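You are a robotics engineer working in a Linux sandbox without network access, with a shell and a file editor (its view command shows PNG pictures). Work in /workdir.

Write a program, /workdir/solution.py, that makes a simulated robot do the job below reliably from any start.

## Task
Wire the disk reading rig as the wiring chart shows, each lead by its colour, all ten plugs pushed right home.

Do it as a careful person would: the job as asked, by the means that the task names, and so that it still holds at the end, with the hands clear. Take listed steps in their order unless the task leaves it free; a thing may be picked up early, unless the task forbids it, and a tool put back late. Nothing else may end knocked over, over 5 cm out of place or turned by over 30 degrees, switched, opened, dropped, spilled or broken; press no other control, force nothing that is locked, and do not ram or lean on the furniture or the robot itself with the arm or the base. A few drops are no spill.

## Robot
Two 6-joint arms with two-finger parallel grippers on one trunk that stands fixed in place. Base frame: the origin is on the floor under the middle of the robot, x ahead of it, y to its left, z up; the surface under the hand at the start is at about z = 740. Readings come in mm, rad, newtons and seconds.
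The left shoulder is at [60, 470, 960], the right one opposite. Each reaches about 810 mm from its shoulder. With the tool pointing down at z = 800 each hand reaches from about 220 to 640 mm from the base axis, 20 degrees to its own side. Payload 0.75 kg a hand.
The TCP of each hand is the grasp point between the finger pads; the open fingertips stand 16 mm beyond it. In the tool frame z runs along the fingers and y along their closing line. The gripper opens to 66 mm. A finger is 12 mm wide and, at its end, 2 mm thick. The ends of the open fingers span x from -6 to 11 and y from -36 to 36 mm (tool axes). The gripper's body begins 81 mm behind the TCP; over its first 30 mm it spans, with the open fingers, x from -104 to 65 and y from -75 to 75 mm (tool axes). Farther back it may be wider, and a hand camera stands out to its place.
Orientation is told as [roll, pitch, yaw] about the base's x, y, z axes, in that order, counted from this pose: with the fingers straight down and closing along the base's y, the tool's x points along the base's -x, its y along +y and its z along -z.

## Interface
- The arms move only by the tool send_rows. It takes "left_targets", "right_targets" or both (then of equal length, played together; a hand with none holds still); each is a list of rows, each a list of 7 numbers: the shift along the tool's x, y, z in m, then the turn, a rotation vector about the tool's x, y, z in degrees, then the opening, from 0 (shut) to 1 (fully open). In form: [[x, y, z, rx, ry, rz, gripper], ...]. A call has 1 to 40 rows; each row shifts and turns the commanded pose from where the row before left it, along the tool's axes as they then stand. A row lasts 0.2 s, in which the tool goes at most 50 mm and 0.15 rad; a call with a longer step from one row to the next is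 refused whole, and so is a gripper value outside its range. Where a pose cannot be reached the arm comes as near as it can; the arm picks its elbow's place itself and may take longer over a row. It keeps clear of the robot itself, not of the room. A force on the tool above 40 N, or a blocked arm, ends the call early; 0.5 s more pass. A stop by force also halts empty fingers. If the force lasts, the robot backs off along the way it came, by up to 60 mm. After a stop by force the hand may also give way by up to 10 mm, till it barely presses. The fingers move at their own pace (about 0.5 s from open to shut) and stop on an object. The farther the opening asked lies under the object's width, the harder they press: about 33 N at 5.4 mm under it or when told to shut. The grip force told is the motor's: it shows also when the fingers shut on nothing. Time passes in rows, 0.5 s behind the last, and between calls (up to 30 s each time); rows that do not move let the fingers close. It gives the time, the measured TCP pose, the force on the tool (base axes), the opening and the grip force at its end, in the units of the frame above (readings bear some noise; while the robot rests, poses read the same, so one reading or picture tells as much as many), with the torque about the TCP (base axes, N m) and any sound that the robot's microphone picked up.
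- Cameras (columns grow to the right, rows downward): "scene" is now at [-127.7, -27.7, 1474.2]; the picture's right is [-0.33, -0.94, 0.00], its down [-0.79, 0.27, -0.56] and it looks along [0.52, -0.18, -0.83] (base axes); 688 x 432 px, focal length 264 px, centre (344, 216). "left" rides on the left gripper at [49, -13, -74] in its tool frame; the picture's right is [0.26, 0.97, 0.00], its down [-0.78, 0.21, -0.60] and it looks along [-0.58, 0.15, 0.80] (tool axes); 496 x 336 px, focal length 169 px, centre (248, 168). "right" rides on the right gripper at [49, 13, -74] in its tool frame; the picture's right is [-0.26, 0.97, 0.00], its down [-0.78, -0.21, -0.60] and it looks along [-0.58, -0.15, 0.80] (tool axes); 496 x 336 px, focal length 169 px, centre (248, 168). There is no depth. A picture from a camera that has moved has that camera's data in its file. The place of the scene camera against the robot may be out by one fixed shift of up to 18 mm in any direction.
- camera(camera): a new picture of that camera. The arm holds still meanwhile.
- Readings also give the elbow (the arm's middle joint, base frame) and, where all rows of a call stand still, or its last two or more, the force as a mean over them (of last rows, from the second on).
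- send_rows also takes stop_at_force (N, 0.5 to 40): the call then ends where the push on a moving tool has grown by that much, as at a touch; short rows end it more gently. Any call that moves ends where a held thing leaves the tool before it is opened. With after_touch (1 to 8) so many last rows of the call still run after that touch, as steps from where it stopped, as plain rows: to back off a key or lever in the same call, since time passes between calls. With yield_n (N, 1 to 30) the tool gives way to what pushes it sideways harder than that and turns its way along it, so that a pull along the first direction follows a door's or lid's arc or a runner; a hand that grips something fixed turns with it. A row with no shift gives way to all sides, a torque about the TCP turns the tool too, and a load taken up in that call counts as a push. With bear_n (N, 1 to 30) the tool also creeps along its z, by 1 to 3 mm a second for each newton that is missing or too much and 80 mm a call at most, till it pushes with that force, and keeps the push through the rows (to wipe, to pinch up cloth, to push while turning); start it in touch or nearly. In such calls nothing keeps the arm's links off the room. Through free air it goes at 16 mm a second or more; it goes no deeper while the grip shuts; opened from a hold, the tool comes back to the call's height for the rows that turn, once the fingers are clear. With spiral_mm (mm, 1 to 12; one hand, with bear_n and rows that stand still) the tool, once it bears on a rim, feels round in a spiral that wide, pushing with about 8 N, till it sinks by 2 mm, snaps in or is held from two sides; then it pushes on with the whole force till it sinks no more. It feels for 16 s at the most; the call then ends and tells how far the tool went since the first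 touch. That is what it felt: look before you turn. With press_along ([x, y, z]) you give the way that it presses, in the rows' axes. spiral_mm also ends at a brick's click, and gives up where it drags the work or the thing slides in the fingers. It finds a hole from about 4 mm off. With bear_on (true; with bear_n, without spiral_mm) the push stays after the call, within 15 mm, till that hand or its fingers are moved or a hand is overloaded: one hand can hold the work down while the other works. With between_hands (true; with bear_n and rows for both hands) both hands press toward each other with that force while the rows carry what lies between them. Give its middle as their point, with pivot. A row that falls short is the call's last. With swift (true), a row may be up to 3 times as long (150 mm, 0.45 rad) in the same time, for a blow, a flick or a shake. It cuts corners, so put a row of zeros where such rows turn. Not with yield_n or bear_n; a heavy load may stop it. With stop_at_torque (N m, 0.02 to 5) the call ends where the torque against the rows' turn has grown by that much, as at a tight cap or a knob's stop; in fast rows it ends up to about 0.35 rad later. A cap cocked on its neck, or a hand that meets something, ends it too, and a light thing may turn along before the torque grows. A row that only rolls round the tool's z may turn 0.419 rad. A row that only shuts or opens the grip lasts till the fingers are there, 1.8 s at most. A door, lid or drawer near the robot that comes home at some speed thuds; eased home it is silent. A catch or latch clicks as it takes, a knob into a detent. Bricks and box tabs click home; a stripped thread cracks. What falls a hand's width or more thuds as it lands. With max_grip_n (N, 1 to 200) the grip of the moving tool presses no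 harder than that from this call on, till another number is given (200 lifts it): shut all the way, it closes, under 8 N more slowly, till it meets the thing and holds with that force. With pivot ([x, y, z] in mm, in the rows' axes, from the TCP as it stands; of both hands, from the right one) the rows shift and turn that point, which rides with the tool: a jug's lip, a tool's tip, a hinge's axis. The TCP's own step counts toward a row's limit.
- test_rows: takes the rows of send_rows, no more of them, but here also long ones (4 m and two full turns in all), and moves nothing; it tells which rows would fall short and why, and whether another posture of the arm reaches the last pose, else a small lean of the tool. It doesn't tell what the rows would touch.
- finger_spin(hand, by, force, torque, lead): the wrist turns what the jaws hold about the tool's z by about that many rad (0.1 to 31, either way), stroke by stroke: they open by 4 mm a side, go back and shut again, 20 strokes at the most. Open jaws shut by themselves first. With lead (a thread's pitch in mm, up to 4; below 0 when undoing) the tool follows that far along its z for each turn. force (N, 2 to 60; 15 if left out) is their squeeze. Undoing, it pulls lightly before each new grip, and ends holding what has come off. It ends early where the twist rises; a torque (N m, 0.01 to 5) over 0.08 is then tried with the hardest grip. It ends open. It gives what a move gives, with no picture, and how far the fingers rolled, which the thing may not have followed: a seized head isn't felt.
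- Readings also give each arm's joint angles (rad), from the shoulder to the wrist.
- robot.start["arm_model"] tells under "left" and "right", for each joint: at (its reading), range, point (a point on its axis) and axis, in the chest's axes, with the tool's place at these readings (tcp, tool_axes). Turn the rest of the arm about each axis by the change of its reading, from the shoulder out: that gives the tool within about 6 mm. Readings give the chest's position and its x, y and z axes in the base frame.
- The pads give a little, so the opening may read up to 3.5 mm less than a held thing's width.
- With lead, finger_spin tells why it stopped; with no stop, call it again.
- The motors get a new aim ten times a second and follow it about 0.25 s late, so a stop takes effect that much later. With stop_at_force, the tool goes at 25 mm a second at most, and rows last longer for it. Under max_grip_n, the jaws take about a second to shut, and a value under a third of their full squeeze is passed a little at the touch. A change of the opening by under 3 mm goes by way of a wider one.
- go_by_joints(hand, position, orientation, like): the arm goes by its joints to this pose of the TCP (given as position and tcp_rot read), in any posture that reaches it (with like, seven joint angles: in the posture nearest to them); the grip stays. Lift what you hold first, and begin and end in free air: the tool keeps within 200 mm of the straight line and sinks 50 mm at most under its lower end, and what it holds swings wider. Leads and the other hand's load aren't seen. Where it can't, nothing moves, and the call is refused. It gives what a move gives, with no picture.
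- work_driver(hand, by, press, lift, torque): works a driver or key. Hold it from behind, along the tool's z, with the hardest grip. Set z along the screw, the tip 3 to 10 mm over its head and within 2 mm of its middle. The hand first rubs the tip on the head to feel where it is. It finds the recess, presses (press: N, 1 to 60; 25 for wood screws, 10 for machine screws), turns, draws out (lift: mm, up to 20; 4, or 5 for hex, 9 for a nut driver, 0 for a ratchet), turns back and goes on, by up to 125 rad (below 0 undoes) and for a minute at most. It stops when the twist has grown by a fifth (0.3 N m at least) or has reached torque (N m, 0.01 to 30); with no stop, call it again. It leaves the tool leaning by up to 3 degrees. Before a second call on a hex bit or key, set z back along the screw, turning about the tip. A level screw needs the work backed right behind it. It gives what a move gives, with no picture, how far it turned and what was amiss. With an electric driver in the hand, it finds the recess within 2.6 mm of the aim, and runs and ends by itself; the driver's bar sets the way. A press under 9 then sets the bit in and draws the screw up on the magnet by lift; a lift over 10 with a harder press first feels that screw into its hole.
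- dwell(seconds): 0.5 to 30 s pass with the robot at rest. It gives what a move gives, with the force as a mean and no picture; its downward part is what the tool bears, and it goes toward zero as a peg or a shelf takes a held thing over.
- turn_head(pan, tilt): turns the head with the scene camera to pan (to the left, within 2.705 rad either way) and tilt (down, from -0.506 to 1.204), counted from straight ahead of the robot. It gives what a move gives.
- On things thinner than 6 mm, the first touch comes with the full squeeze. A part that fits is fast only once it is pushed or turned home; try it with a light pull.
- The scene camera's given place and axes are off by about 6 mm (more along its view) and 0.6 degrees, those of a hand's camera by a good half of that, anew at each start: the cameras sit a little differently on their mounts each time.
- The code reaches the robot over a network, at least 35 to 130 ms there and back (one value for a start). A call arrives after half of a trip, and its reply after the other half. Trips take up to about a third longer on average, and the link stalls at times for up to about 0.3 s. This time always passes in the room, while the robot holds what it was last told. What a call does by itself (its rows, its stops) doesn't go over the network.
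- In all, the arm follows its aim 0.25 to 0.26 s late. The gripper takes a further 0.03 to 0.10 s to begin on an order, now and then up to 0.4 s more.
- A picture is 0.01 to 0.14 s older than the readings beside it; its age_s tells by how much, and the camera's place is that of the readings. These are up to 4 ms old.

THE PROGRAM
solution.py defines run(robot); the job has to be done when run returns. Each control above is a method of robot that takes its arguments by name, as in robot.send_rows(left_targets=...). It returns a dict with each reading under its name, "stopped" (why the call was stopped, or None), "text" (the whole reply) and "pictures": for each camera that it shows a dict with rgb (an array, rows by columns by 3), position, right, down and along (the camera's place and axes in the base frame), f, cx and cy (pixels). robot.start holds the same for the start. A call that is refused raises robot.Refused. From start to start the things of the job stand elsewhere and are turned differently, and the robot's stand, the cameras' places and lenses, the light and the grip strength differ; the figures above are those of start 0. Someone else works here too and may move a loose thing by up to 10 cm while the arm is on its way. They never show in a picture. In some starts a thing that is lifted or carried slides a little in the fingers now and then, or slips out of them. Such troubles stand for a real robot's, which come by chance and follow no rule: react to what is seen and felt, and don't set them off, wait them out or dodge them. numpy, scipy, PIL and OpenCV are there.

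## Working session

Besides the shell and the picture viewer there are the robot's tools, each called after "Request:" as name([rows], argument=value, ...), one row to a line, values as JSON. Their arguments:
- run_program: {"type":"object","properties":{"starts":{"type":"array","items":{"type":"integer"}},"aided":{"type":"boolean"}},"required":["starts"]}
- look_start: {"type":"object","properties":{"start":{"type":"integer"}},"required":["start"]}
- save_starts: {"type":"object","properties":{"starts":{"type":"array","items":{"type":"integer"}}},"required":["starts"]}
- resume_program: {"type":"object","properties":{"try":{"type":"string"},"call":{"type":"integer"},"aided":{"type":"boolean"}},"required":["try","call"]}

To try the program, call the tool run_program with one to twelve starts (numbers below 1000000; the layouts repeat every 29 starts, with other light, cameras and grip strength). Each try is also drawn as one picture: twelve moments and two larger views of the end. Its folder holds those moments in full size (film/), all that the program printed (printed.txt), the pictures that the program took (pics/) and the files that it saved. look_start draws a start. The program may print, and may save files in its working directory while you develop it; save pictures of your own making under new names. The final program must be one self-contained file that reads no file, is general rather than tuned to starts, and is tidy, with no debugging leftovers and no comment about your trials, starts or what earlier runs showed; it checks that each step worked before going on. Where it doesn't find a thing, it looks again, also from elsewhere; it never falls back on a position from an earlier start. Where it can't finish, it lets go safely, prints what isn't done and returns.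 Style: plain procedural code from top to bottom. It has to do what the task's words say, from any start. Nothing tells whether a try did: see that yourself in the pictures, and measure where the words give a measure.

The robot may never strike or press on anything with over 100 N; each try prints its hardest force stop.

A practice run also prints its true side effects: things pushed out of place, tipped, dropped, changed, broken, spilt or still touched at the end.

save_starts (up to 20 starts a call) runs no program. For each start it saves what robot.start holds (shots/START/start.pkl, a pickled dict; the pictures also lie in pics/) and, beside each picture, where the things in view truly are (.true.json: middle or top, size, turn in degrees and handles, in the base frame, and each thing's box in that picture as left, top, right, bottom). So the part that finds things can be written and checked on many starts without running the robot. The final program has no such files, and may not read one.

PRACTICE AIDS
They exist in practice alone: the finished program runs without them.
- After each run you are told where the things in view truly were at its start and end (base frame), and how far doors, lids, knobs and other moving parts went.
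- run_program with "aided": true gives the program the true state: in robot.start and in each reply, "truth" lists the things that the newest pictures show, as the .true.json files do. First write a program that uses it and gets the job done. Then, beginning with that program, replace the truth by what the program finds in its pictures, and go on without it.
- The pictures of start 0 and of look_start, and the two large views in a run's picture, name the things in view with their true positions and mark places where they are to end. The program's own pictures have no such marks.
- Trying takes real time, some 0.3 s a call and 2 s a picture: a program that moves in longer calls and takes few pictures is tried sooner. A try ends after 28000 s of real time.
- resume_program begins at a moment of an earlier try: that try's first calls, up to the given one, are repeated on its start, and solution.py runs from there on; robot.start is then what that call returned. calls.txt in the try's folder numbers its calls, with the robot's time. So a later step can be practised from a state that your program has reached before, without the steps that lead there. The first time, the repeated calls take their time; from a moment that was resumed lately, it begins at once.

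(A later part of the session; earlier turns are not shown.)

View /workdir/v/a.png

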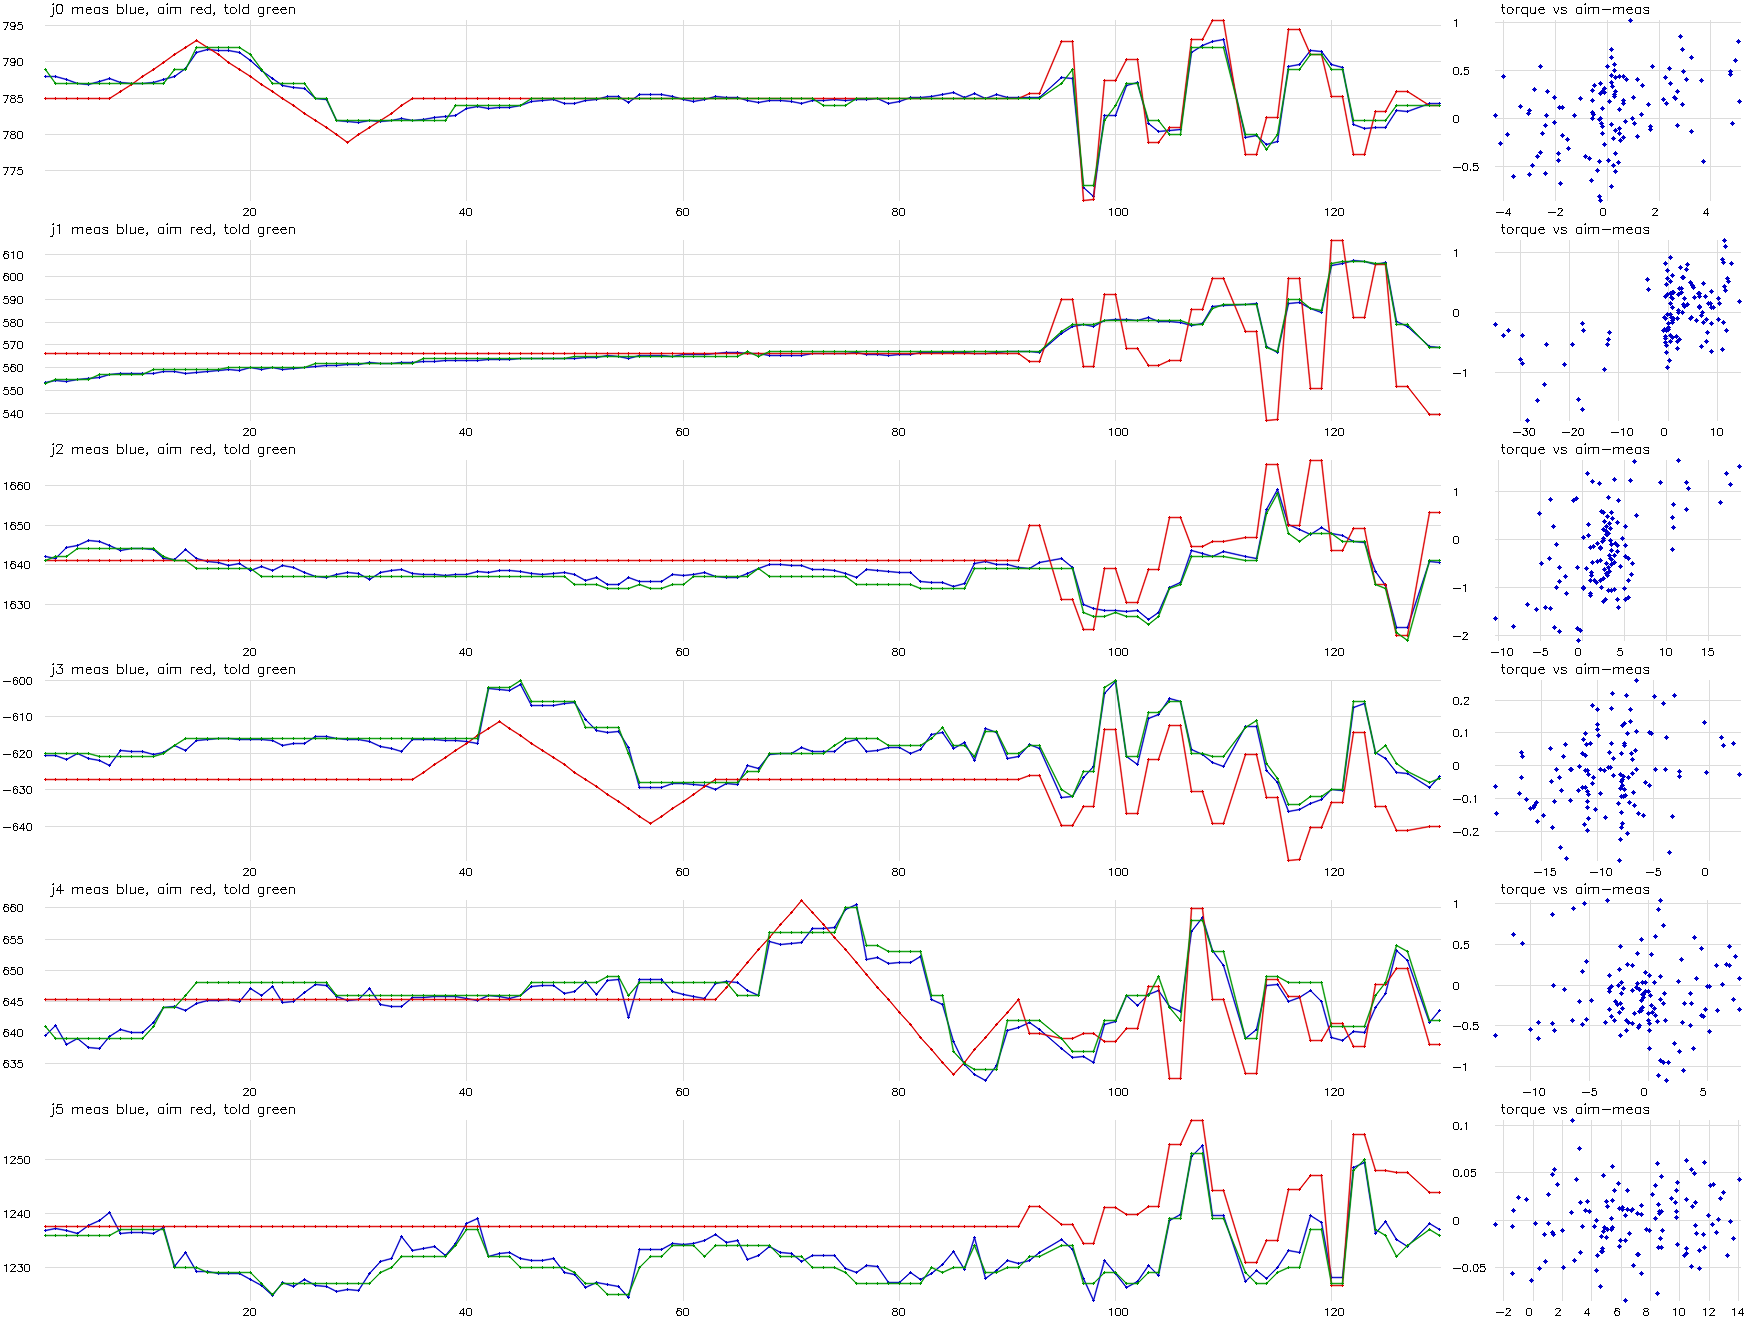

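```bash
cd /workdir && ls && cat mk.sh && cat src/a_geom.py && cat src/b_finger.py
```

```text
ba.py
ba13.pkl
cams13.pkl
dims.py
e.py
jp.py
lib
mk.sh
mount13.pkl
pics
runs
shots
solution.py
src
start0
t.py
trace.txt
v
v13.pkl
#!/bin/sh
cd /workdir; cat src/*.py $1 lib/trace.py > solution.py; python3 -c "import solution"
from types import SimpleNamespace

import cv2
import numpy as np
from scipy.spatial.transform import Rotation

TABLE_Z = 740.0
HANDS = ("left", "right")
SIDE = {"left": 1, "right": -1}


# ---------------------------------------------------------------- geometry
# A pose is a 4 x 4 matrix in mm. A camera's axes are right, down and along.

def turn(vector):
    return cv2.Rodrigues(np.asarray(vector, float))[0]


def turn_vector(matrix):
    return Rotation.from_matrix(matrix[:3, :3]).as_rotvec()


def pose(place=(0, 0, 0), axes=np.eye(3)):
    result = np.eye(4)
    result[:3, :3], result[:3, 3] = axes, place
    return result


def nudge(six):
    return pose(six[:3], turn(six[3:]))


def inverse(frame):
    return pose(-frame[:3, :3].T @ frame[:3, 3], frame[:3, :3].T)


def apply(frame, points):
    return np.asarray(points, float) @ frame[:3, :3].T + frame[:3, 3]


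def unit(vectors):
    return vectors / (np.linalg.norm(vectors, axis=-1, keepdims=True) + 1e-9)


def given_camera(picture):
    axes = np.array([picture["right"], picture["down"], picture["along"]]).T
    return pose(picture["position"], Rotation.from_matrix(axes).as_matrix())


def project(picture, points):
    """The pixels of points that are given in the camera's axes."""
    middle = np.array([picture["cx"], picture["cy"]]) - 0.5
    return middle + picture["f"] * points[..., :2] / np.maximum(points[..., 2:], 1.0)


def sample(image, pixels):
    """An image's values at pixels of any array shape."""
    flat = np.clip(pixels, -9, 9999).reshape(-1, 2).astype(np.float32)
    grid = np.pad(flat, ((0, -len(flat) % 256 + 256), (0, 0))).reshape(-1, 256, 2)
    values = cv2.remap(image, grid, None, cv2.INTER_LINEAR, borderMode=cv2.BORDER_REPLICATE)
    return values.reshape(-1, *image.shape[2:])[:len(flat)].reshape(pixels.shape[:-1] + image.shape[2:])


def blur(image, sigma):
    return cv2.GaussianBlur(image.astype(np.float32), (0, 0), sigma)


def grey(picture):
    return picture["rgb"].astype(np.float32) @ np.float32([0.4, 0.4, 0.2])


def in_picture(picture, pixels, margin=2):
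    size = np.array(picture["rgb"].shape[1::-1])
    return np.all((pixels > margin) & (pixels < size - 1 - margin), axis=-1)


def fill_hull(mask, pixels):
    hull = cv2.convexHull(np.round(np.clip(pixels, -2000, 2500) * 8).astype(np.int32))
    cv2.fillConvexPoly(mask, hull, 1, shift=3)


def peak_offsets(scores, steps):
    """Where each row of scores peaks, between the steps, and how high."""
    rows = np.arange(len(scores))
    best = scores[:, 1:-1].argmax(1) + 1
    low, top, high = scores[rows, best - 1], scores[rows, best], scores[rows, best + 1]
    part = np.clip(0.5 * (high - low) / np.maximum(2 * top - low - high, 1e-6), -1, 1)
    return steps[best] + part * (steps[1] - steps[0]), top


def slopes(residuals, state):
    now = residuals(state)
    return now, np.array([(residuals(state + d) - now) / 1e-4 for d in 1e-4 * np.eye(len(state))]).T


def robust_step(residuals, state, weights, scale, prior):
    """One robust least squares step; prior is the precision of a belief that the state is zero.

    Gives the new state and its precision.
    """
    now, slope = slopes(residuals, state)
    step = np.zeros(len(state))
    for width in (6, 3, 1.5, 1, 1):
        w = weights / (1 + ((now + slope @ step) / (2 * scale * width)) ** 2) ** 2 / scale ** 2
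        precision = slope.T * w @ slope + prior
        step = np.linalg.solve(precision, -prior @ state - slope.T * w @ now)
    return state + step, precision


def within(*spreads):
    """The precision for these spreads: three in mm, then three in degrees."""
    return np.diag(1.0 / np.r_[spreads[:3], np.radians(spreads[3:])] ** 2)


# ---------------------------------------------------------------- the fingers in a hand's picture
# Points of the finger on the tool's +y side, with y counted from the finger's tip.

KNUCKLE = [(21.6, -43.0), (22.9, -46.0), (23.1, -50.0), (21.7, -53.7), (19.6, -56.5), (17.4, -58.0)]
FINGER_PARTS = [
    [(5.2, 0, 16), (-5.2, 0, 16), (14.7, 6, -37), (14.7, 26, -37), (-31, 7.5, -54), (-27, 7.5, -59), (-24, 27, -58)],
    [(x, y, z) for x, z in KNUCKLE + [(14.7, -37), (10, -58)] for y in (7, 26.6)],
    [(x, y, z) for x in (-22, 15.3) for y in (7.5, 27) for z in (-58, -84)],
]
# Edges with the darker side on their left as the camera sees that finger.
FINGER_EDGES = [
    [(5.5, 0.85, 14.2), (11.68, 17.77, -20.0)],
    [(-28.2, 6.75, -46.4), (-5.7, 0.1, 14.7)],
    [(-4.0, 0.0, 16.1), (4.0, 0.0, 15.9)],
    [(-19.6, 6.7, -52.5), (-3.6, 2.5, -6.9)],
    [(x, 26.6, z) for x, z in KNUCKLE[1:]],
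    [(15.3, 26.7, -59.5), (14.95, 27.05, -68.5)],
]


def on_finger(points, side, width):
    return (np.array(points, float) + [0, width / 2, 0]) * [1, side, 1]


def finger_mask(picture, mount, width, margin):
    mask = np.zeros(picture["rgb"].shape[:2], np.uint8)
    parts = [on_finger(part, side, width) for side in (-1, 1) for part in FINGER_PARTS]
    parts.append([(x, y, -80.0) for x in (-100, 25) for y in (-70, 70)])
    for part in parts:
        fill_hull(mask, project(picture, apply(inverse(mount), part)))
    return cv2.dilate(mask, np.ones((2 * margin + 1,) * 2, np.uint8))


def fit_mount(shots, nominal):
    """The camera's pose on the tool from (picture, opening) pairs, and the share of edges that fit."""
    starts, ends = [np.concatenate([np.array(e)[cut] for e in FINGER_EDGES]) for cut in (np.s_[:-1], np.s_[1:])]
    counts = np.clip(np.linalg.norm(ends - starts, axis=1) / 2, 2, 14).astype(int)
    line = np.concatenate([np.linspace(a, b, 2 * n + 1)[1::2] for a, b, n in zip(starts, ends, counts)])
    ahead = np.repeat(unit(ends - starts), counts, axis=0)
    points = np.array([[np.concatenate([on_finger(line + k * side * ahead, side, width) for side in (-1, 1)])
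                        for _, width in shots] for k in (0, 0.2)])
    first = shots[0][0]

    def outline(state):
        here, there = project(first, apply(inverse(nominal @ nudge(state)), points))
        return here, unit(there - here) @ [[0, -1], [1, 0]]

    def contrast(images, pixels, normals, reach):
        return np.array([(sample(image, p + reach * n) - sample(image, p - reach * n)) * in_picture(first, p)
                         for image, p, n in zip(images, pixels, normals)])

    logs = [np.log(grey(picture) + 15) for picture, _ in shots]
    state = np.zeros(6)
    for span, step, sigma in ((15, 1.5, 3.0), (2, 0.5, 1.5)):
        images = [blur(image, sigma) for image in logs]
        ticks = np.arange(-span, span + 0.1, step)
        tries = [state + [x, y, z, 0, 0, 0] for x in ticks for y in ticks for z in ticks * 1.3]
        state = max(tries, key=lambda s: np.clip(contrast(images, *outline(s), sigma), -0.3, 0.5).sum())
    images = [blur(grey(picture), 0.7) for picture, _ in shots]
    for reach in (4, 3, 2, 2):
        pixels, normals = outline(state)
        steps = np.arange(-reach, reach + 0.1, 0.5)
        scores = contrast(images, pixels[:, :, None] + steps[:, None] * normals[:, :, None], normals[:, :, None], 0.8)
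        offsets, heights = peak_offsets(scores.reshape(-1, len(steps)), steps)
        weights = np.clip(heights / 15, 0, 1) ** 2
        state, _ = robust_step(lambda s: ((outline(s)[0] - pixels) * normals).sum(-1).ravel() - offsets,
                               state, weights / 12, 0.4, within(8, 8, 8, 0.3, 0.3, 0.3))
    fits = (abs(offsets) < 1) & (weights > 0.3)
    return nominal @ nudge(state), fits[in_picture(first, pixels).ravel()].mean()
```

```bash
cd /workdir && cat src/c_rig.py && cat src/f_arm.py
```

```text
# ---------------------------------------------------------------- the row of devices
# The rig's frame: the origin is on the table under the middle of the computer's face, x runs into
# the sockets, y to the left and z up. A hand's camera finds its own pose from the faces' lettering.

SOCKET_Z, LABEL_Z = 40.0, 56.3
HOLES = {"network": (12.9, 9.2), "data": (13.2, 5.7), "video": (15.2, 5.7), "power": (6.5, 6.5)}
# box: middle y, width, depth, height. title: words, z, type size. sockets: label, y, type size, kind.
DEVICES = {
    "switch": dict(box=(287, 96, 75, 66), top=(60, 90, 140), face=35, ink=125, title=("NETWORK SWITCH", 12.0, 8.35),
                   sockets=[("1", 315, 14, "network"), ("2", 283, 14, "network"), ("3", 253, 14, "network")]),
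    "dock": dict(box=(173, 96, 40, 66), top=(130, 140, 148), face=56, ink=135, title=("DISK DOCK", 12.0, 14.0),
                 sockets=[("CHARGE", 197, 6.8, "data"), ("DATA", 159, 11.1, "data")]),
    "computer": dict(box=(0, 214, 100, 68), top=(75, 78, 82), face=34, ink=145, title=("MINI COMPUTER", 12.35, 15.0),
                     sockets=[("NET", 85, 14.1, "network"), ("FAST", 47, 11.5, "data"), ("SLOW", 9, 9.7, "data"),
                              ("VIDEO", -36, 9.4, "video"), ("19 V", -82, 13.8, "power")]),
    "screen": dict(box=(-177, 104, 55, 66), top=(225, 225, 215), face=118, ink=20, title=("TEST SCREEN", 12.1, 12.2),
                   sockets=[("VIDEO", -153, 9.4, "video"), ("12 V", -203, 13.8, "power")]),
    "supply": dict(box=(-297, 104, 130, 72), top=(70, 125, 85), face=47, ink=143, title=("BENCH SUPPLY", 13.25, 11.0),
                   sockets=[("19 V", -263, 13.8, "power"), ("12 V", -297, 13.8, "power"),
                            ("5 V", -331, 13.8, "power")]),
}
SOCKETS = {f"{name} {label}": (y, kind) for name, device in DEVICES.items() for label, y, _, kind in device["sockets"]}
LETTERS = {  # advance and pen strokes (x y x y ...) in hundredths of the type size
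    "A": (72.2, "10 6 36 63 62 6, 20 23 52 23"),
    "B": (72.2, "42 35 57 30 61 20 57 10 44 6 14 6 14 63 44 63 54 60 57 52 54 41 42 35 14 35"),
    "C": (72.2, "62 52 53 62 39 64 22 60 12 46 11 34 13 20 23 8 39 5 54 8 63 19"),
    "D": (72.2, "14 6 14 63 36 63 52 58 60 46 62 35 59 20 51 9 37 6 14 6"),
    "E": (66.7, "56 63 14 63 14 6 57 6, 14 35 52 35"),
    "F": (61.1, "52 63 14 63 14 6, 14 31 50 31"),
    "G": (77.8, "63 53 54 62 40 64 22 60 12 46 11 34 13 20 23 8 40 5 55 8 65 14 65 31 45 31"),
    "H": (72.2, "14 6 14 63, 58 6 58 63, 14 35 58 35"),
    "I": (27.8, "14 6 14 63"),
    "K": (72.2, "14 6 14 63, 56 63 16 27, 35 38 59 6"),
    "L": (61.1, "14 63 14 6 53 6"),
    "M": (83.3, "13 6 13 63 19 63 42 8 64 63 70 63 70 6"),
    "N": (72.2, "13 6 13 63 17 63 55 6 59 6 59 63"),
    "O": (77.8, "39 64 22 60 12 46 11 34 13 20 23 8 39 5 55 8 65 20 67 34 66 46 56 60 39 64"),
    "P": (66.7, "14 6 14 63 40 63 52 59 56 47 52 35 40 30 14 30"),
    "R": (72.2, "14 6 14 63 44 63 56 59 60 48 56 37 44 32 14 32, 43 30 59 6"),
    "S": (66.7, "53 55 46 63 33 64 18 62 12 51 18 41 33 36 50 31 56 20 50 8 33 5 17 7 10 15"),
    "T": (61.1, "7 63 54 63, 30.5 63 30.5 6"),
    "U": (72.2, "13 63 13 24 19 9 35 5 52 9 59 24 59 63"),
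    "V": (66.7, "9 63 33 6 58 63"),
    "W": (94.4, "8 63 26 6 47 62 68 6 86 63"),
    "Y": (66.7, "11 63 33 32 56 63, 33 32 33 6"),
    "1": (55.6, "11 54 30 63 30 5, 11 5 47 5"),
    "2": (55.6, "11 54 17 62 28 64 40 61 44 50 38 38 18 21 10 6 46 6"),
    "3": (55.6, "11 55 17 62 28 64 40 61 43 51 38 39 25 35 40 31 45 19 40 8 28 4 15 7 10 15"),
    "5": (55.6, "45 63 15 63 12 36 22 39 31 40 42 35 46 23 41 9 28 4 16 7 11 14"),
    "9": (55.6, "45 45 38 31 26 29 14 33 10 46 15 60 27 64 40 59 45 45 45 30 40 10 27 4 17 6 12 13"),
    " ": (27.8, ""),
}
KERNING = {"AT": 7.4, "TA": 7.4, "FA": 5.5, "LY": 9.2}


def text_strokes(text):
    """The pen strokes of a line of bold sans type of size 1, about its middle."""
    strokes, at = [], 0.0
    for k, letter in enumerate(text):
        advance, pen = LETTERS[letter]
        strokes += [np.array(s.split(), float).reshape(-1, 2) + [at, 0] for s in pen.split(",") if s]
        at += advance - KERNING.get(text[k:k + 2], 0)
    return [(s - [at / 2, 34.5]) / 100 for s in strokes]


def face_pixels(places, scale):
    """Where (y, z) lies in a head-on drawing of the faces with that many pixels to the mm."""
    return ([400, 110] - np.asarray(places, float)) * scale - 0.5


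def draw_faces():
    """The faces seen head on at 2 pixels to the mm, and the (y, z, width) of their marks."""
    fine = 12
    image = np.full((150 * fine, 810 * fine), 50, np.uint8)
    marks = []

    def spots(places):
        return np.round(face_pixels(places, fine)).astype(np.int32)

    square = np.array([(-0.5, -0.5), (-0.5, 0.5), (0.5, 0.5), (0.5, -0.5)])
    circle = np.array([(np.cos(a) / 2, np.sin(a) / 2) for a in np.arange(0, 6.28, 0.1)])
    for device in DEVICES.values():
        middle, width, _, height = device["box"]
        cv2.fillPoly(image, [spots(square * (width + 12, height + 30) + (middle, height / 2))], device["face"])
        words = [(device["title"][0], middle, *device["title"][1:])]
        for label, y, size, kind in device["sockets"]:
            words.append((label, y, LABEL_Z, size))
            for rim, shade in ((1.1, 115), (0, 29)):
                shape = (circle if kind == "power" else square) * np.add(HOLES[kind], rim)
                cv2.fillPoly(image, [spots(shape + (y, SOCKET_Z))], shade)
            marks.append((y, SOCKET_Z, HOLES[kind][0] + 5))
        for text, y, z, size in words:
            strokes = [s * (-size, size) + (y, z) for s in text_strokes(text)]
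            cv2.polylines(image, [spots(s) for s in strokes], False, device["ink"], round(0.13 * size * fine))
            length = np.ptp(np.concatenate(strokes)[:, 0]) + 4
            count = max(1, round(length / 9))
            marks += [(y + (k - (count - 1) / 2) * (length - 12) / max(count - 1, 1), z, 12) for k in range(count)]
    return cv2.resize(image.astype(np.float32), None, fx=2 / fine, fy=2 / fine, interpolation=cv2.INTER_AREA), marks


FACES, MARKS = draw_faces()
FACE_POINTS = np.stack(np.meshgrid(0, 399.75 - np.arange(1620) / 2, 109.75 - np.arange(300) / 2), -1)[:, 0]
FACE_POINTS = FACE_POINTS.transpose(1, 0, 2)
FACES_BLURRED = {sigma: blur(FACES, sigma) - blur(FACES, np.hypot(sigma, 6)) for sigma in (1.2, 1.7, 2.3, 3.0, 4.0)}


def match_marks(picture, camera, hidden, reach):
    """Marks found within reach (mm) of where the camera's pose puts them: points, pixels and weights."""
    to_camera = inverse(camera)
    pixels = np.clip(project(picture, apply(to_camera, FACE_POINTS)), -9, 9999).astype(np.float32)
    seen = in_picture(picture, pixels) & (cv2.remap(hidden, pixels, None, cv2.INTER_NEAREST) == 0)
    view = cv2.remap(grey(picture), pixels, None, cv2.INTER_CUBIC) * seen
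    view = (blur(view, 0.8) / (blur(seen, 0.8) + 1e-3) - blur(view, 6) / (blur(seen, 6) + 1e-3)) * seen
    slack = int(2 * reach)
    steps = np.arange(-slack, slack + 1) / 2
    found = []
    for y, z, width in MARKS:
        column, row = np.round(face_pixels((y, z), 2)).astype(int)
        half = int(width + (10 if reach > 8 else 0))
        window = np.s_[row - 13:row + 14, column - half:column + half + 1]
        sharpness = np.linalg.norm(pixels[row, column + 1] - pixels[row, column - 1])
        if seen[window].mean() < (0.8 if reach > 8 else 0.95) or sharpness < 0.42:
            continue
        drawn = FACES_BLURRED[min(FACES_BLURRED, key=lambda s: abs(s - np.hypot(0.8, 1.6 / sharpness)))]
        around = view[row - 13 - slack:row + 14 + slack, column - half - slack:column + half + 1 + slack]
        scores = cv2.matchTemplate(around, drawn[window], cv2.TM_CCOEFF_NORMED)
        i, j = np.unravel_index(scores.argmax(), scores.shape)
        if scores[i, j] > 0.62 and 0 < min(i, j) and max(i, j) < 2 * slack:
            shift = peak_offsets(np.array([scores[i], scores[:, j]]), steps)[0]
            point = FACE_POINTS[row, column]
            pixel = project(picture, apply(to_camera, point - [0, *shift]))
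            found.append([*point, *pixel, min(1, 0.1 / (1.001 - scores[i, j])) ** 2])
    found = np.reshape(found, (-1, 6))
    return found[:, :3], found[:, 3:5], found[:, 5]


def shifted(tool, six):
    """A pose shifted, and turned about its own origin, in the outer frame's axes."""
    return pose(tool[:3, 3] + six[:3], turn(six[3:]) @ tool[:3, :3])


def fit_to_faces(picture, tool, mount, hidden, prior, reach):
    """The correction of a tool's pose in the rig's frame that its picture shows, with its precision."""
    state = np.zeros(6)
    chance = np.random.default_rng(0)
    for reach in [r for r in (35, 12) if r < 2 * reach] + [5, 1.5]:
        points, pixels, weights = match_marks(picture, shifted(tool, state) @ mount, hidden, reach)
        if len(points) < 6:
            return None

        def misses(s):
            return (project(picture, apply(inverse(shifted(tool, s) @ mount), points)) - pixels).ravel()

        scale = 1.0 if reach > 8 else 0.25
        if reach > 2:
            now, slope = slopes(misses, state)
            picks = 2 * chance.integers(len(points), size=(400, 3))
            picks = np.c_[picks, picks + 1]
            across = slope[picks].transpose(0, 2, 1) / scale ** 2
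            tries = np.linalg.solve(across @ slope[picks] + prior,
                                    -across @ now[picks][..., None] - (prior @ state)[:, None])[..., 0]
            left = ((now + tries @ slope.T) ** 2).reshape(400, -1, 2).sum(2)
            state = state + tries[np.exp(-left / (4 * scale) ** 2).sum(1).argmax()]
        for _ in range(2):
            near = np.linalg.norm(misses(state).reshape(-1, 2), axis=1) < 8 * scale
            state, precision = robust_step(misses, state, np.repeat(weights * near, 2), scale, prior)
    good = np.linalg.norm(misses(state).reshape(-1, 2), axis=1) < 0.7
    return (state, precision) if good.sum() >= max(6, 0.6 * len(good)) else None


def find_rig(picture):
    """The rig's rough pose in the base frame from the colours in a scene picture, and the match."""
    points, colours = [], []
    for device in DEVICES.values():
        middle, width, depth, height = device["box"]
        for y in middle + np.linspace(-1, 1, 6) * (width / 2 - 6):
            points += [(x, y, height) for x in np.linspace(6, depth - 6, 3)] + [(0, y, 22), (0, y, 46), (-15, y, 0)]
            colours += [device["top"]] * 3 + [np.multiply(device["top"], (0.65, 0.58, 0.5))] * 2 + [(180, 150, 100)]
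    opponents = np.float32([[0.3, 0.3, 0.3], [1, 0, -1], [-1, 2, -1]]).T
    wanted = np.log(np.array(colours) + 10.0) @ opponents
    wanted = unit((wanted - wanted.mean(0)).ravel())
    image = np.log(blur(picture["rgb"], 0.8) + 10) @ opponents
    to_camera = inverse(given_camera(picture))
    best = (-1.0, pose((530, 0, TABLE_Z)))
    for span, step in ((300, 12), (15, 3)):
        ticks = np.arange(-span, span + 1, step)
        places = best[1][:3, 3] + [(x, y, 0) for x in ticks * 0.6 for y in ticks]
        for yaw in np.radians(np.arange(-10, 11, 2)):
            axes = turn((0, 0, yaw))
            seen = sample(image, project(picture, apply(to_camera, places[:, None] + points @ axes.T)))
            scores = unit((seen - seen.mean(1, keepdims=True)).reshape(len(places), -1)) @ wanted
            if scores.max() > best[0]:
                best = (scores.max(), pose(places[scores.argmax()], axes))
    return best[1], best[0]


# ---------------------------------------------------------------- the arms
# "read" poses are the motors' in the base frame; "true" poses are the tool's in the rig's frame.

DOWN = np.diag([-1.0, 1.0, -1.0])
JOINTS = [0, 1, 3, 4, 5, 6]
FULL_OPENING = 66.0
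LOCAL_ERROR = np.r_[1.5, 1.5, 1.5, np.radians([0.6, 0.6, 0.6])]


def leaning(tilt):
    """The tool's axes with the fingers leaning forward by so many degrees."""
    return turn((0, -np.radians(tilt), 0)) @ DOWN


def new_arm(robot, name):
    model = robot.start["arm_model"][name]
    chest = np.array(robot.start["chest position"], float)
    arm = SimpleNamespace(
        robot=robot, name=name, opening=FULL_OPENING, rig=None, mount=None,
        zero=np.array(model["at"])[JOINTS], limits=np.array(model["range"])[JOINTS],
        points=np.array(model["point"])[JOINTS] + chest, axes=unit(np.array(model["axis"], float)[JOINTS]),
        tool=pose(model["tcp"] + chest, Rotation.from_matrix(np.array(model["tool_axes"]).T).as_matrix()),
        # How far each joint's aim has to lead it, going down and going up; learnt as the arm moves.
        lead=np.array([(-4, 3), (-26, 12), (-11, 10), (-4, 4), (-5, 6), (-4, 4)]) / 1000,
        error=np.zeros(54),
        doubt=np.diag(np.r_[LOCAL_ERROR, 20, 20, 5, 0.003, 0.003, 0.03, 3, 3, 3, 0.04, 0.04, 0.04,
                            np.full(36, 0.012)] ** 2))
    take_reading(arm, robot.start)
    arm.aim, arm.fixed_at = arm.read, arm.joints
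    arm.mount = inverse(arm.read) @ given_camera(robot.start["pictures"][name])
    return arm


def forward(arm, joints):
    """The read pose at these joint angles, and its Jacobian."""
    frame, axes, points = np.eye(4), [], []
    for axis, point, angle in zip(arm.axes, arm.points, joints - arm.zero):
        axes.append(frame[:3, :3] @ axis)
        points.append(apply(frame, point))
        rotation = turn(axis * angle)
        frame = frame @ pose(point - rotation @ point, rotation)
    tool = frame @ arm.tool
    return tool, np.r_[np.cross(axes, tool[:3, 3] - points).T, np.transpose(axes)]


def difference(goal, start):
    return np.r_[goal[:3, 3] - start[:3, 3], turn_vector(goal[:3, :3] @ start[:3, :3].T)]


def solve_joints(arm, goal, joints):
    """Joint angles near the given ones for a read pose, or None where it is out of reach."""
    for _ in range(40):
        tool, jacobian = forward(arm, joints)
        step = np.linalg.lstsq(jacobian, difference(goal, tool), rcond=None)[0]
        joints = joints + step * min(1, 0.4 / (abs(step).max() + 1e-12))
        joints[2] = max(joints[2], 0.05)
        if abs(step).max() < 1e-6:
            return joints if np.all((joints > arm.limits[:, 0]) & (joints < arm.limits[:, 1])) else None
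    return None


def take_reading(arm, reply):
    axes = Rotation.from_euler("xyz", reply[arm.name + "_tcp_rot"]).as_matrix() @ DOWN
    arm.read = pose(reply[arm.name + "_position"], axes)
    told = np.array(reply[arm.name + "_joint angles"])[JOINTS]
    exact = solve_joints(arm, arm.read, told)
    arm.joints = told if exact is None else exact
    arm.width = reply[arm.name + "_grip_width"]
    arm.force = np.array(reply[arm.name + "_ft_force"], float)


def error_terms(arm, joints):
    """The matrix that turns an arm's error values into the step from its read pose to its true one.

    They are: a part that fades as the arm moves, the rig's misplacement, an offset that rides with
    the tool, and joint errors that vary with the posture.
    """
    tool, jacobian = forward(arm, joints)
    tool = inverse(arm.rig) @ tool
    misplaced = np.eye(6)
    misplaced[:3, 3:] = np.cross(np.eye(3), tool[:3, 3]).T
    jacobian = np.kron(np.eye(2), arm.rig[:3, :3].T) @ jacobian
    posture = np.r_[1, 2 * (tool[2, :3] - [-0.5, 0, -0.87]), joints[1] - 0.5, joints[3] + 0.5]
    return np.c_[np.eye(6), misplaced, np.kron(np.eye(2), tool[:3, :3]), np.kron(posture, jacobian)]


def true_pose(arm):
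    return shifted(inverse(arm.rig) @ arm.read, error_terms(arm, arm.joints) @ arm.error)


def joints_for(arm, goal, joints=None):
    """The joint readings at which the tool truly stands at the goal, or None."""
    joints = arm.joints if joints is None else joints
    for _ in range(3):
        joints = solve_joints(arm, arm.rig @ shifted(goal, -error_terms(arm, joints) @ arm.error), joints)
        if joints is None:
            break
    return joints


def path(start, goal, speed):
    """Poses one row apart on the straight way, at that many mm a second."""
    step = difference(goal, start)
    count = int(max(np.linalg.norm(step[:3]), 300 * np.linalg.norm(step[3:])) / (0.2 * speed)) + 1
    return [shifted(start, step * (k + 1) / count) for k in range(count)]


def send(arm, aims, **options):
    """Lead the arm's aim through read poses. False if the robot stopped on the way."""
    for first in range(0, len(aims), 40):
        rows = []
        for aim in aims[first:first + 40]:
            step = inverse(arm.aim) @ aim
            rows.append([*(step[:3, 3] / 1000).tolist(), *np.degrees(turn_vector(step)).tolist(),
                         arm.opening / FULL_OPENING])
            arm.aim = aim
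        arm.reply = arm.robot.send_rows(**{arm.name + "_targets": rows}, **options)
        take_reading(arm, arm.reply)
        if arm.reply["stopped"]:
            arm.aim = arm.read
            return False
    return True


def drive(arm, joints, speed, learn=False):
    """Bring the joints to these readings, aiming beyond them by what their friction takes."""
    ways = np.sign(joints - arm.joints) * (abs(joints - arm.joints) > 4e-4)
    aimed = joints + arm.lead.mean(1) + ways * (arm.lead[:, 1] - arm.lead[:, 0]) / 2
    aims = path(arm.aim, forward(arm, aimed)[0], speed)
    went = send(arm, aims + aims[-1:])
    if went and learn:
        for k in np.flatnonzero(ways):
            arm.lead[k, int(ways[k] > 0)] += 0.8 * np.clip(joints[k] - arm.joints[k], -0.008, 0.008)
    return went


def travel(arm, goal, speed=150):
    joints = joints_for(arm, goal)
    return joints is not None and drive(arm, joints, speed)


def set_opening(arm, opening):
    arm.opening = float(np.clip(opening, 0, FULL_OPENING))
    return send(arm, [arm.aim] * 3)


def trim(arm, goal, point, slack):
    """One small move that brings a point of the tool to where the goal pose has it.

    The shoulder and the elbow stick the most, so they stay still where the others can do it
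    within the slack (three values in mm, three in degrees).
    """
    tool = true_pose(arm)
    jacobian = np.kron(np.eye(2), arm.rig[:3, :3].T) @ forward(arm, arm.joints)[1]
    jacobian[:3] += np.cross(jacobian[3:].T, tool[:3, :3] @ point).T
    weights = np.sqrt(within(*slack))
    wanted = weights @ difference(goal @ pose(point), tool @ pose(point))
    for free in ([0, 3, 4, 5], [0, 2, 3, 4, 5], [0, 1, 2, 3, 4, 5]):
        step = np.zeros(6)
        step[free] = np.linalg.lstsq(weights @ jacobian[:, free], wanted, rcond=None)[0]
        if abs(weights @ jacobian @ step - wanted).max() < 0.7:
            break
    return drive(arm, arm.joints + step * min(1, 0.25 / (abs(step).max() + 1e-9)), 50, learn=True)


def off_by(arm, goal, point, slack):
    """How far a point of the tool is from where the goal pose has it, in multiples of the slack."""
    return abs(np.sqrt(within(*slack)) @ difference(goal @ pose(point), true_pose(arm) @ pose(point))).max()


def settle(arm, goal, point, slack, tries=6):
    for _ in range(tries):
        if off_by(arm, goal, point, slack) < 1 or not trim(arm, goal, point, slack):
            break
    return off_by(arm, goal, point, slack) < 1


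def snap(robot, camera):
    return robot.camera(camera=camera)["pictures"][camera]


def look(arm):
    """A hand's picture with its camera's true pose. Lettering in it refines the arm's error values."""
    picture = snap(arm.robot, arm.name)
    picture["fingers"] = finger_mask(picture, arm.mount, arm.width, 2)
    keep = np.ones(len(arm.error))
    keep[:6] = np.exp(-0.01 - np.linalg.norm(arm.joints - arm.fixed_at) / 0.6)
    arm.error, arm.doubt, arm.fixed_at = arm.error * keep, arm.doubt * np.outer(keep, keep), arm.joints
    arm.doubt[:6, :6] += np.diag(LOCAL_ERROR ** 2 * (1 - keep[:6] ** 2))
    terms = error_terms(arm, arm.joints)
    spread = terms @ arm.doubt @ terms.T
    prior = np.linalg.inv(spread)
    reach = 2 * np.sqrt(np.trace(spread[:3, :3]) + true_pose(arm)[0, 3] ** 2 * np.trace(spread[4:, 4:]))
    fit = fit_to_faces(picture, true_pose(arm), arm.mount, picture["fingers"], prior, reach)
    if fit:
        gain = arm.doubt @ terms.T @ prior
        arm.error = arm.error + gain @ fit[0]
        arm.doubt = arm.doubt - gain @ (spread - np.linalg.inv(fit[1])) @ gain.T
        arm.doubt = (arm.doubt + arm.doubt.T) / 2
    picture["located"] = bool(fit)
    picture["camera"] = true_pose(arm) @ arm.mount
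    return picture
```

```bash
cd /workdir && cat lib/trace.py lib/dev.py lib/mont.py && cat dims.py && ls runs && cat e.py 2>/dev/null | head -80
```

```text
# ---- development tracing (appended to experiments only)
import pickle as _pk, time as _time
np.set_printoptions(suppress=True,precision=2,linewidth=200)
LOG=[];_OUT=open('trace.txt','w');_N=[0];_T=[0.]
def six(T): return np.r_[T[:3,3],np.degrees(turn_vector(T))]
def deg(v): return np.r_[v[:3],np.degrees(v[3:])]
def note(*a): print('[%d %.0fs]'%(_N[0],_T[0]),*a,file=_OUT,flush=True)
class _Proxy:
    def __init__(s,r): s.r=r;s.start=r.start;s.Refused=r.Refused;s.truth=r.start.get('truth')
    def __getattr__(s,n):
        def call(**k):
            r=getattr(s.r,n)(**k);_N[0]+=1;_T[0]=r.get('time_s',_T[0])
            if n=='camera':
                s.truth=r.get('truth');r['pictures'][k['camera']]['call']=_N[0]
                p=dict(r['pictures'][k['camera']]);p['png']=cv2.imencode('.png',p.pop('rgb'))[1].tobytes();p['truth']=s.truth;LOG.append(('pic',_N[0],k['camera'],p))
            else:
                LOG.append((n,_N[0],k,{a:b for a,b in r.items() if a not in('pictures','truth')}))
                ex=[l for l in r['text'].split('\n') if not l.startswith(('time_s','left_','right_','chest','head pan','left joints allow','right joints allow'))]
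                if ex or r.get('stopped'): note('  REPLY',r.get('stopped'),ex)
            return r
        return call
_look=look
def look(arm,*a,**k):
    before=true_pose(arm);p=_look(arm,*a,**k)
    LOG.append(('look',_N[0],arm.name,dict(camera=p['camera'],located=p['located'],mount=arm.mount,width=arm.width,read=arm.read,joints=arm.joints,before=before,rig=arm.rig,aim=arm.aim)))
    note('  look',arm.name,p['located'],'tool',six(true_pose(arm)@pose(axes=DOWN)),'jump',deg(difference(true_pose(arm),before)))
    return p
_send=send
def send(arm,aims,**k):
    r=_send(arm,aims,**k);LOG.append(('send',_N[0],arm.name,dict(aim=arm.aim,read=arm.read,joints=arm.joints,aimed=solve_joints(arm,arm.aim,arm.joints),lead=arm.lead.copy(),force=arm.force,width=arm.width)));return r
_run=run
def run(robot):
    t=_time.time()
    try: _run(_Proxy(robot))
    finally:
        note('real',round(_time.time()-t),'cpu',round(_time.process_time()))
        _pk.dump((robot.start,LOG),open('log.pkl','wb'))
import glob,sys,pickle,json,time
sys.path.insert(0,'/workdir/lib')
for _f in sorted(glob.glob('/workdir/src/*.py')): exec(compile(open(_f).read(),_f,'exec'))
from mont import mont
from plot import plot
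np.set_printoptions(suppress=True,precision=2,linewidth=170)
def rd(r,h): return pose(r[h+'_position'],Rotation.from_euler('xyz',r[h+'_tcp_rot']).as_matrix()@np.diag([-1.,1,-1]))
def six(T): return np.r_[T[:3,3],np.degrees(turn_vector(T))]
import sys,cv2,numpy as np
def mont(ims,cols,out=None,scale=1,labels=None):
    ims=[cv2.resize(i,None,fx=scale,fy=scale,interpolation=cv2.INTER_CUBIC if scale>1 else cv2.INTER_AREA) if scale!=1 else i.copy() for i in ims]
    ims=[cv2.cvtColor(i,cv2.COLOR_GRAY2BGR) if i.ndim==2 else i for i in ims]
    h=max(i.shape[0] for i in ims);w=max(i.shape[1] for i in ims)
    rows=-(-len(ims)//cols)
    M=np.zeros((rows*h,cols*w,3),np.uint8)
    for k,i in enumerate(ims):
        if labels: cv2.putText(i,str(labels[k]),(3,13),0,0.45,(0,255,255),1)
        M[k//cols*h:k//cols*h+i.shape[0],k%cols*w:k%cols*w+i.shape[1]]=i
    if out: cv2.imwrite(out,M)
    return M
if __name__=='__main__':
    cols=int(sys.argv[1]);sc=float(sys.argv[2]);fs=sys.argv[3:]
    ims=[cv2.imread(f) for f in fs]
    ims=[i[::-1,::-1].copy() if i.shape[:2]==(336,496) else i for i in ims]
    mont(ims,cols,'/workdir/v/a.png',sc,[f.split('/')[-1][:-4] for f in fs])
exec(open('lib/dev.py').read())
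V=pickle.load(open('v13.pkl','rb'));C=pickle.load(open('ba13.pkl','rb'))[0]
C=[pose(axes=turn([-.0007,0,0]))@pose(c[:3,3]*1.011,c[:3,:3]) for c in C]
tr=[t for t in json.load(open('shots/13/pics/000_scene.true.json'))['things'] if 'plug' in t['name']]
k=np.arange(60)+.5;BALL=np.c_[np.sqrt(1-(k/30-1)**2)*np.cos(k*2.39996),np.sqrt(1-(k/30-1)**2)*np.sin(k*2.39996),k/30-1]
BALL=np.concatenate([abs(BALL),np.eye(3)]);COR=np.array([(a,b,c) for a in(-1,1) for b in(-1,1) for c in(-1,1)])
RING=np.array([(0,np.cos(a),np.sin(a)) for a in np.arange(24)*np.pi/12])
def parts(d):
    L,W,H,r,bl,r0,r1=d
    return [(COR[:,None]*(np.array([L,W,H])/2-r+r*BALL)).reshape(-1,3),np.r_[RING*r0+[-L/2,0,0],RING*r1+[-L/2-bl,0,0]]]
def samples(p,T,P):
    U=[project(p,apply(T,x)).astype('f4') for x in P];Hs=[cv2.convexHull(u,returnPoints=False)[:,0] for u in U];out=[];off=0
    for k,(u,h) in enumerate(zip(U,Hs)):
        h=np.r_[h,h[0]];d=np.diff(u[h],axis=0);l=np.r_[0,np.cumsum(np.linalg.norm(d,axis=1))]
        for s in np.arange(0,l[-1],1.5):
            j=np.searchsorted(l,s,'right')-1;t=(s-l[j])/(l[j+1]-l[j]);q=u[h[j]]+t*d[j]
            if cv2.pointPolygonTest(U[1-k][Hs[1-k]],tuple(map(float,q)),True)<-1.5: out.append((h[j]+off,h[j+1]+off,t,*q,*unit(np.array([d[j,1],-d[j,0]]))))
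        off+=len(u)
    return np.array(out)
ims=[];RES=[]
for t in tr:
    col=t['name'].split()[0]
    T0=pose(np.array(t['centre'])-[497,35,741.2],turn([0,0,np.radians(t['yaw']+90)]))@pose([-5,0,0])
    d0=np.array([31,t['size'][0],t['size'][1],2.2,13,3.8,2.4]);x=np.zeros(13)
    def like(rgb):
        r,g,b=np.moveaxis(rgb+8,-1,0)
        return np.clip({'yellow':(.62-b/g)*3,'red':(r/g-1.3),'blue':(b/r-.7),'grey':(b/r-.7)*3,'black':(95-r)/40}[col],0,1)
    for reach in(4,3,3,2,2,2):
        S=[]
        for (h,p,_,_),c in zip(V,C):
            T=inverse(c)@T0@nudge(x[:6])
            if T[2,3]<40 or T[2,3]>240 or not in_picture(p,project(p,T[:3,3])): continue
            s=samples(p,T,parts(d0+x[6:]));s=s[in_picture(p,s[:,3:5],5)]
            st=np.arange(-reach,reach+.1,.5);q=s[:,None,3:5]+st[:,None]*s[:,None,5:];n=s[:,None,5:];im=blur(p['rgb'],.6)
            sc=np.linalg.norm(sample(im,q+.7*n)-sample(im,q-.7*n),axis=-1)*(like(sample(im,q-2.5*n))-like(sample(im,q+2.5*n))>.35)
            o_,hh=peak_offsets(sc,st);S.append((p,inverse(c),s,o_,np.clip(hh/20,0,1)))
        def res(x):
            P=np.concatenate(parts(d0+x[6:]));T=T0@nudge(x[:6])
            return np.concatenate([((project(p,apply(ic@T,P[s[:,0].astype(int)]*(1-s[:,2:3])+P[s[:,1].astype(int)]*s[:,2:3]))-s[:,3:5])*s[:,5:]).sum(1)-o_ for p,ic,s,o_,w in S])
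        x,_=robust_step(res,x,np.concatenate([s[4] for s in S])/5,max(.3,reach/7),np.diag(1/np.r_[9,9,2,.02,.02,.1,np.array([2,1,1,1,.1,1,1])*(1 if reach<7 else .01)]**2))
    T=T0@nudge(x[:6]);print(col,len(S),six(T),d0+x[6:],'floor %.2f'%(T[2,3]-(d0[2]+x[8])/2),np.median(abs(res(x))).round(2),np.array(t['centre'])-apply(T,[(t['size'][2]-d0[0]-x[6])/2,0,0]))
    for p,ic,s,o_,w in sorted(S,key=lambda s:-len(s[2]))[:2]:
        c=np.round(project(p,(ic@T)[:3,3])).astype(int);im=cv2.resize(cv2.getRectSubPix(p['rgb'][...,::-1].copy(),(121,121),tuple(map(float,c))),None,fx=3,fy=3,interpolation=cv2.INTER_CUBIC)
        hw=np.array(HOLES[t['name'].split()[1]])/2-.6;xe=t['size'][2]-(d0[0]+x[6])/2
        for q in np.r_[s[:,3:5],project(p,apply(ic@T,[(xe,a*hw[0],b*hw[1]) for a in(-1,1) for b in(-1,1)]))]: cv2.circle(im,tuple(map(int,(q-c+60.5)*3)),1,(255,0,255),-1)
        ims.append(im[::-1,::-1])
mont(ims,5,'v/a.png')
002_start0
003_start13
004_start4
004_start7
005_start7
def run(robot):
    arm=new_arm(robot,'left')
    send(arm,path(arm.aim,pose((480,150,830),leaning(30)),150)+[pose((480,150,830),leaning(30))]*3)
    q0=solve_joints(arm,arm.aim,arm.joints);q=q0.copy()
    rng=np.random.default_rng(0)
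    def go(q,n): send(arm,path(arm.aim,forward(arm,q)[0],50)+[forward(arm,q)[0]]*n)
    for k in range(6): go(q,5)
    for j in (0,3,4):
        for d in [1]*8+[-1]*14+[1]*6:
            q[j]+=d*(.001 if j==0 else .002);go(q,1)
    for k in range(40):
        q=q0+rng.normal(size=6)*[6,25,14,10,10,10]/1000;go(q,0);go(q,2)
        if k%8==0: snap(robot,'left')
    note(robot.test_rows(left_targets=[[0,0,0,0,0,0,1],[0,0,.6,0,0,0,1]]))
```

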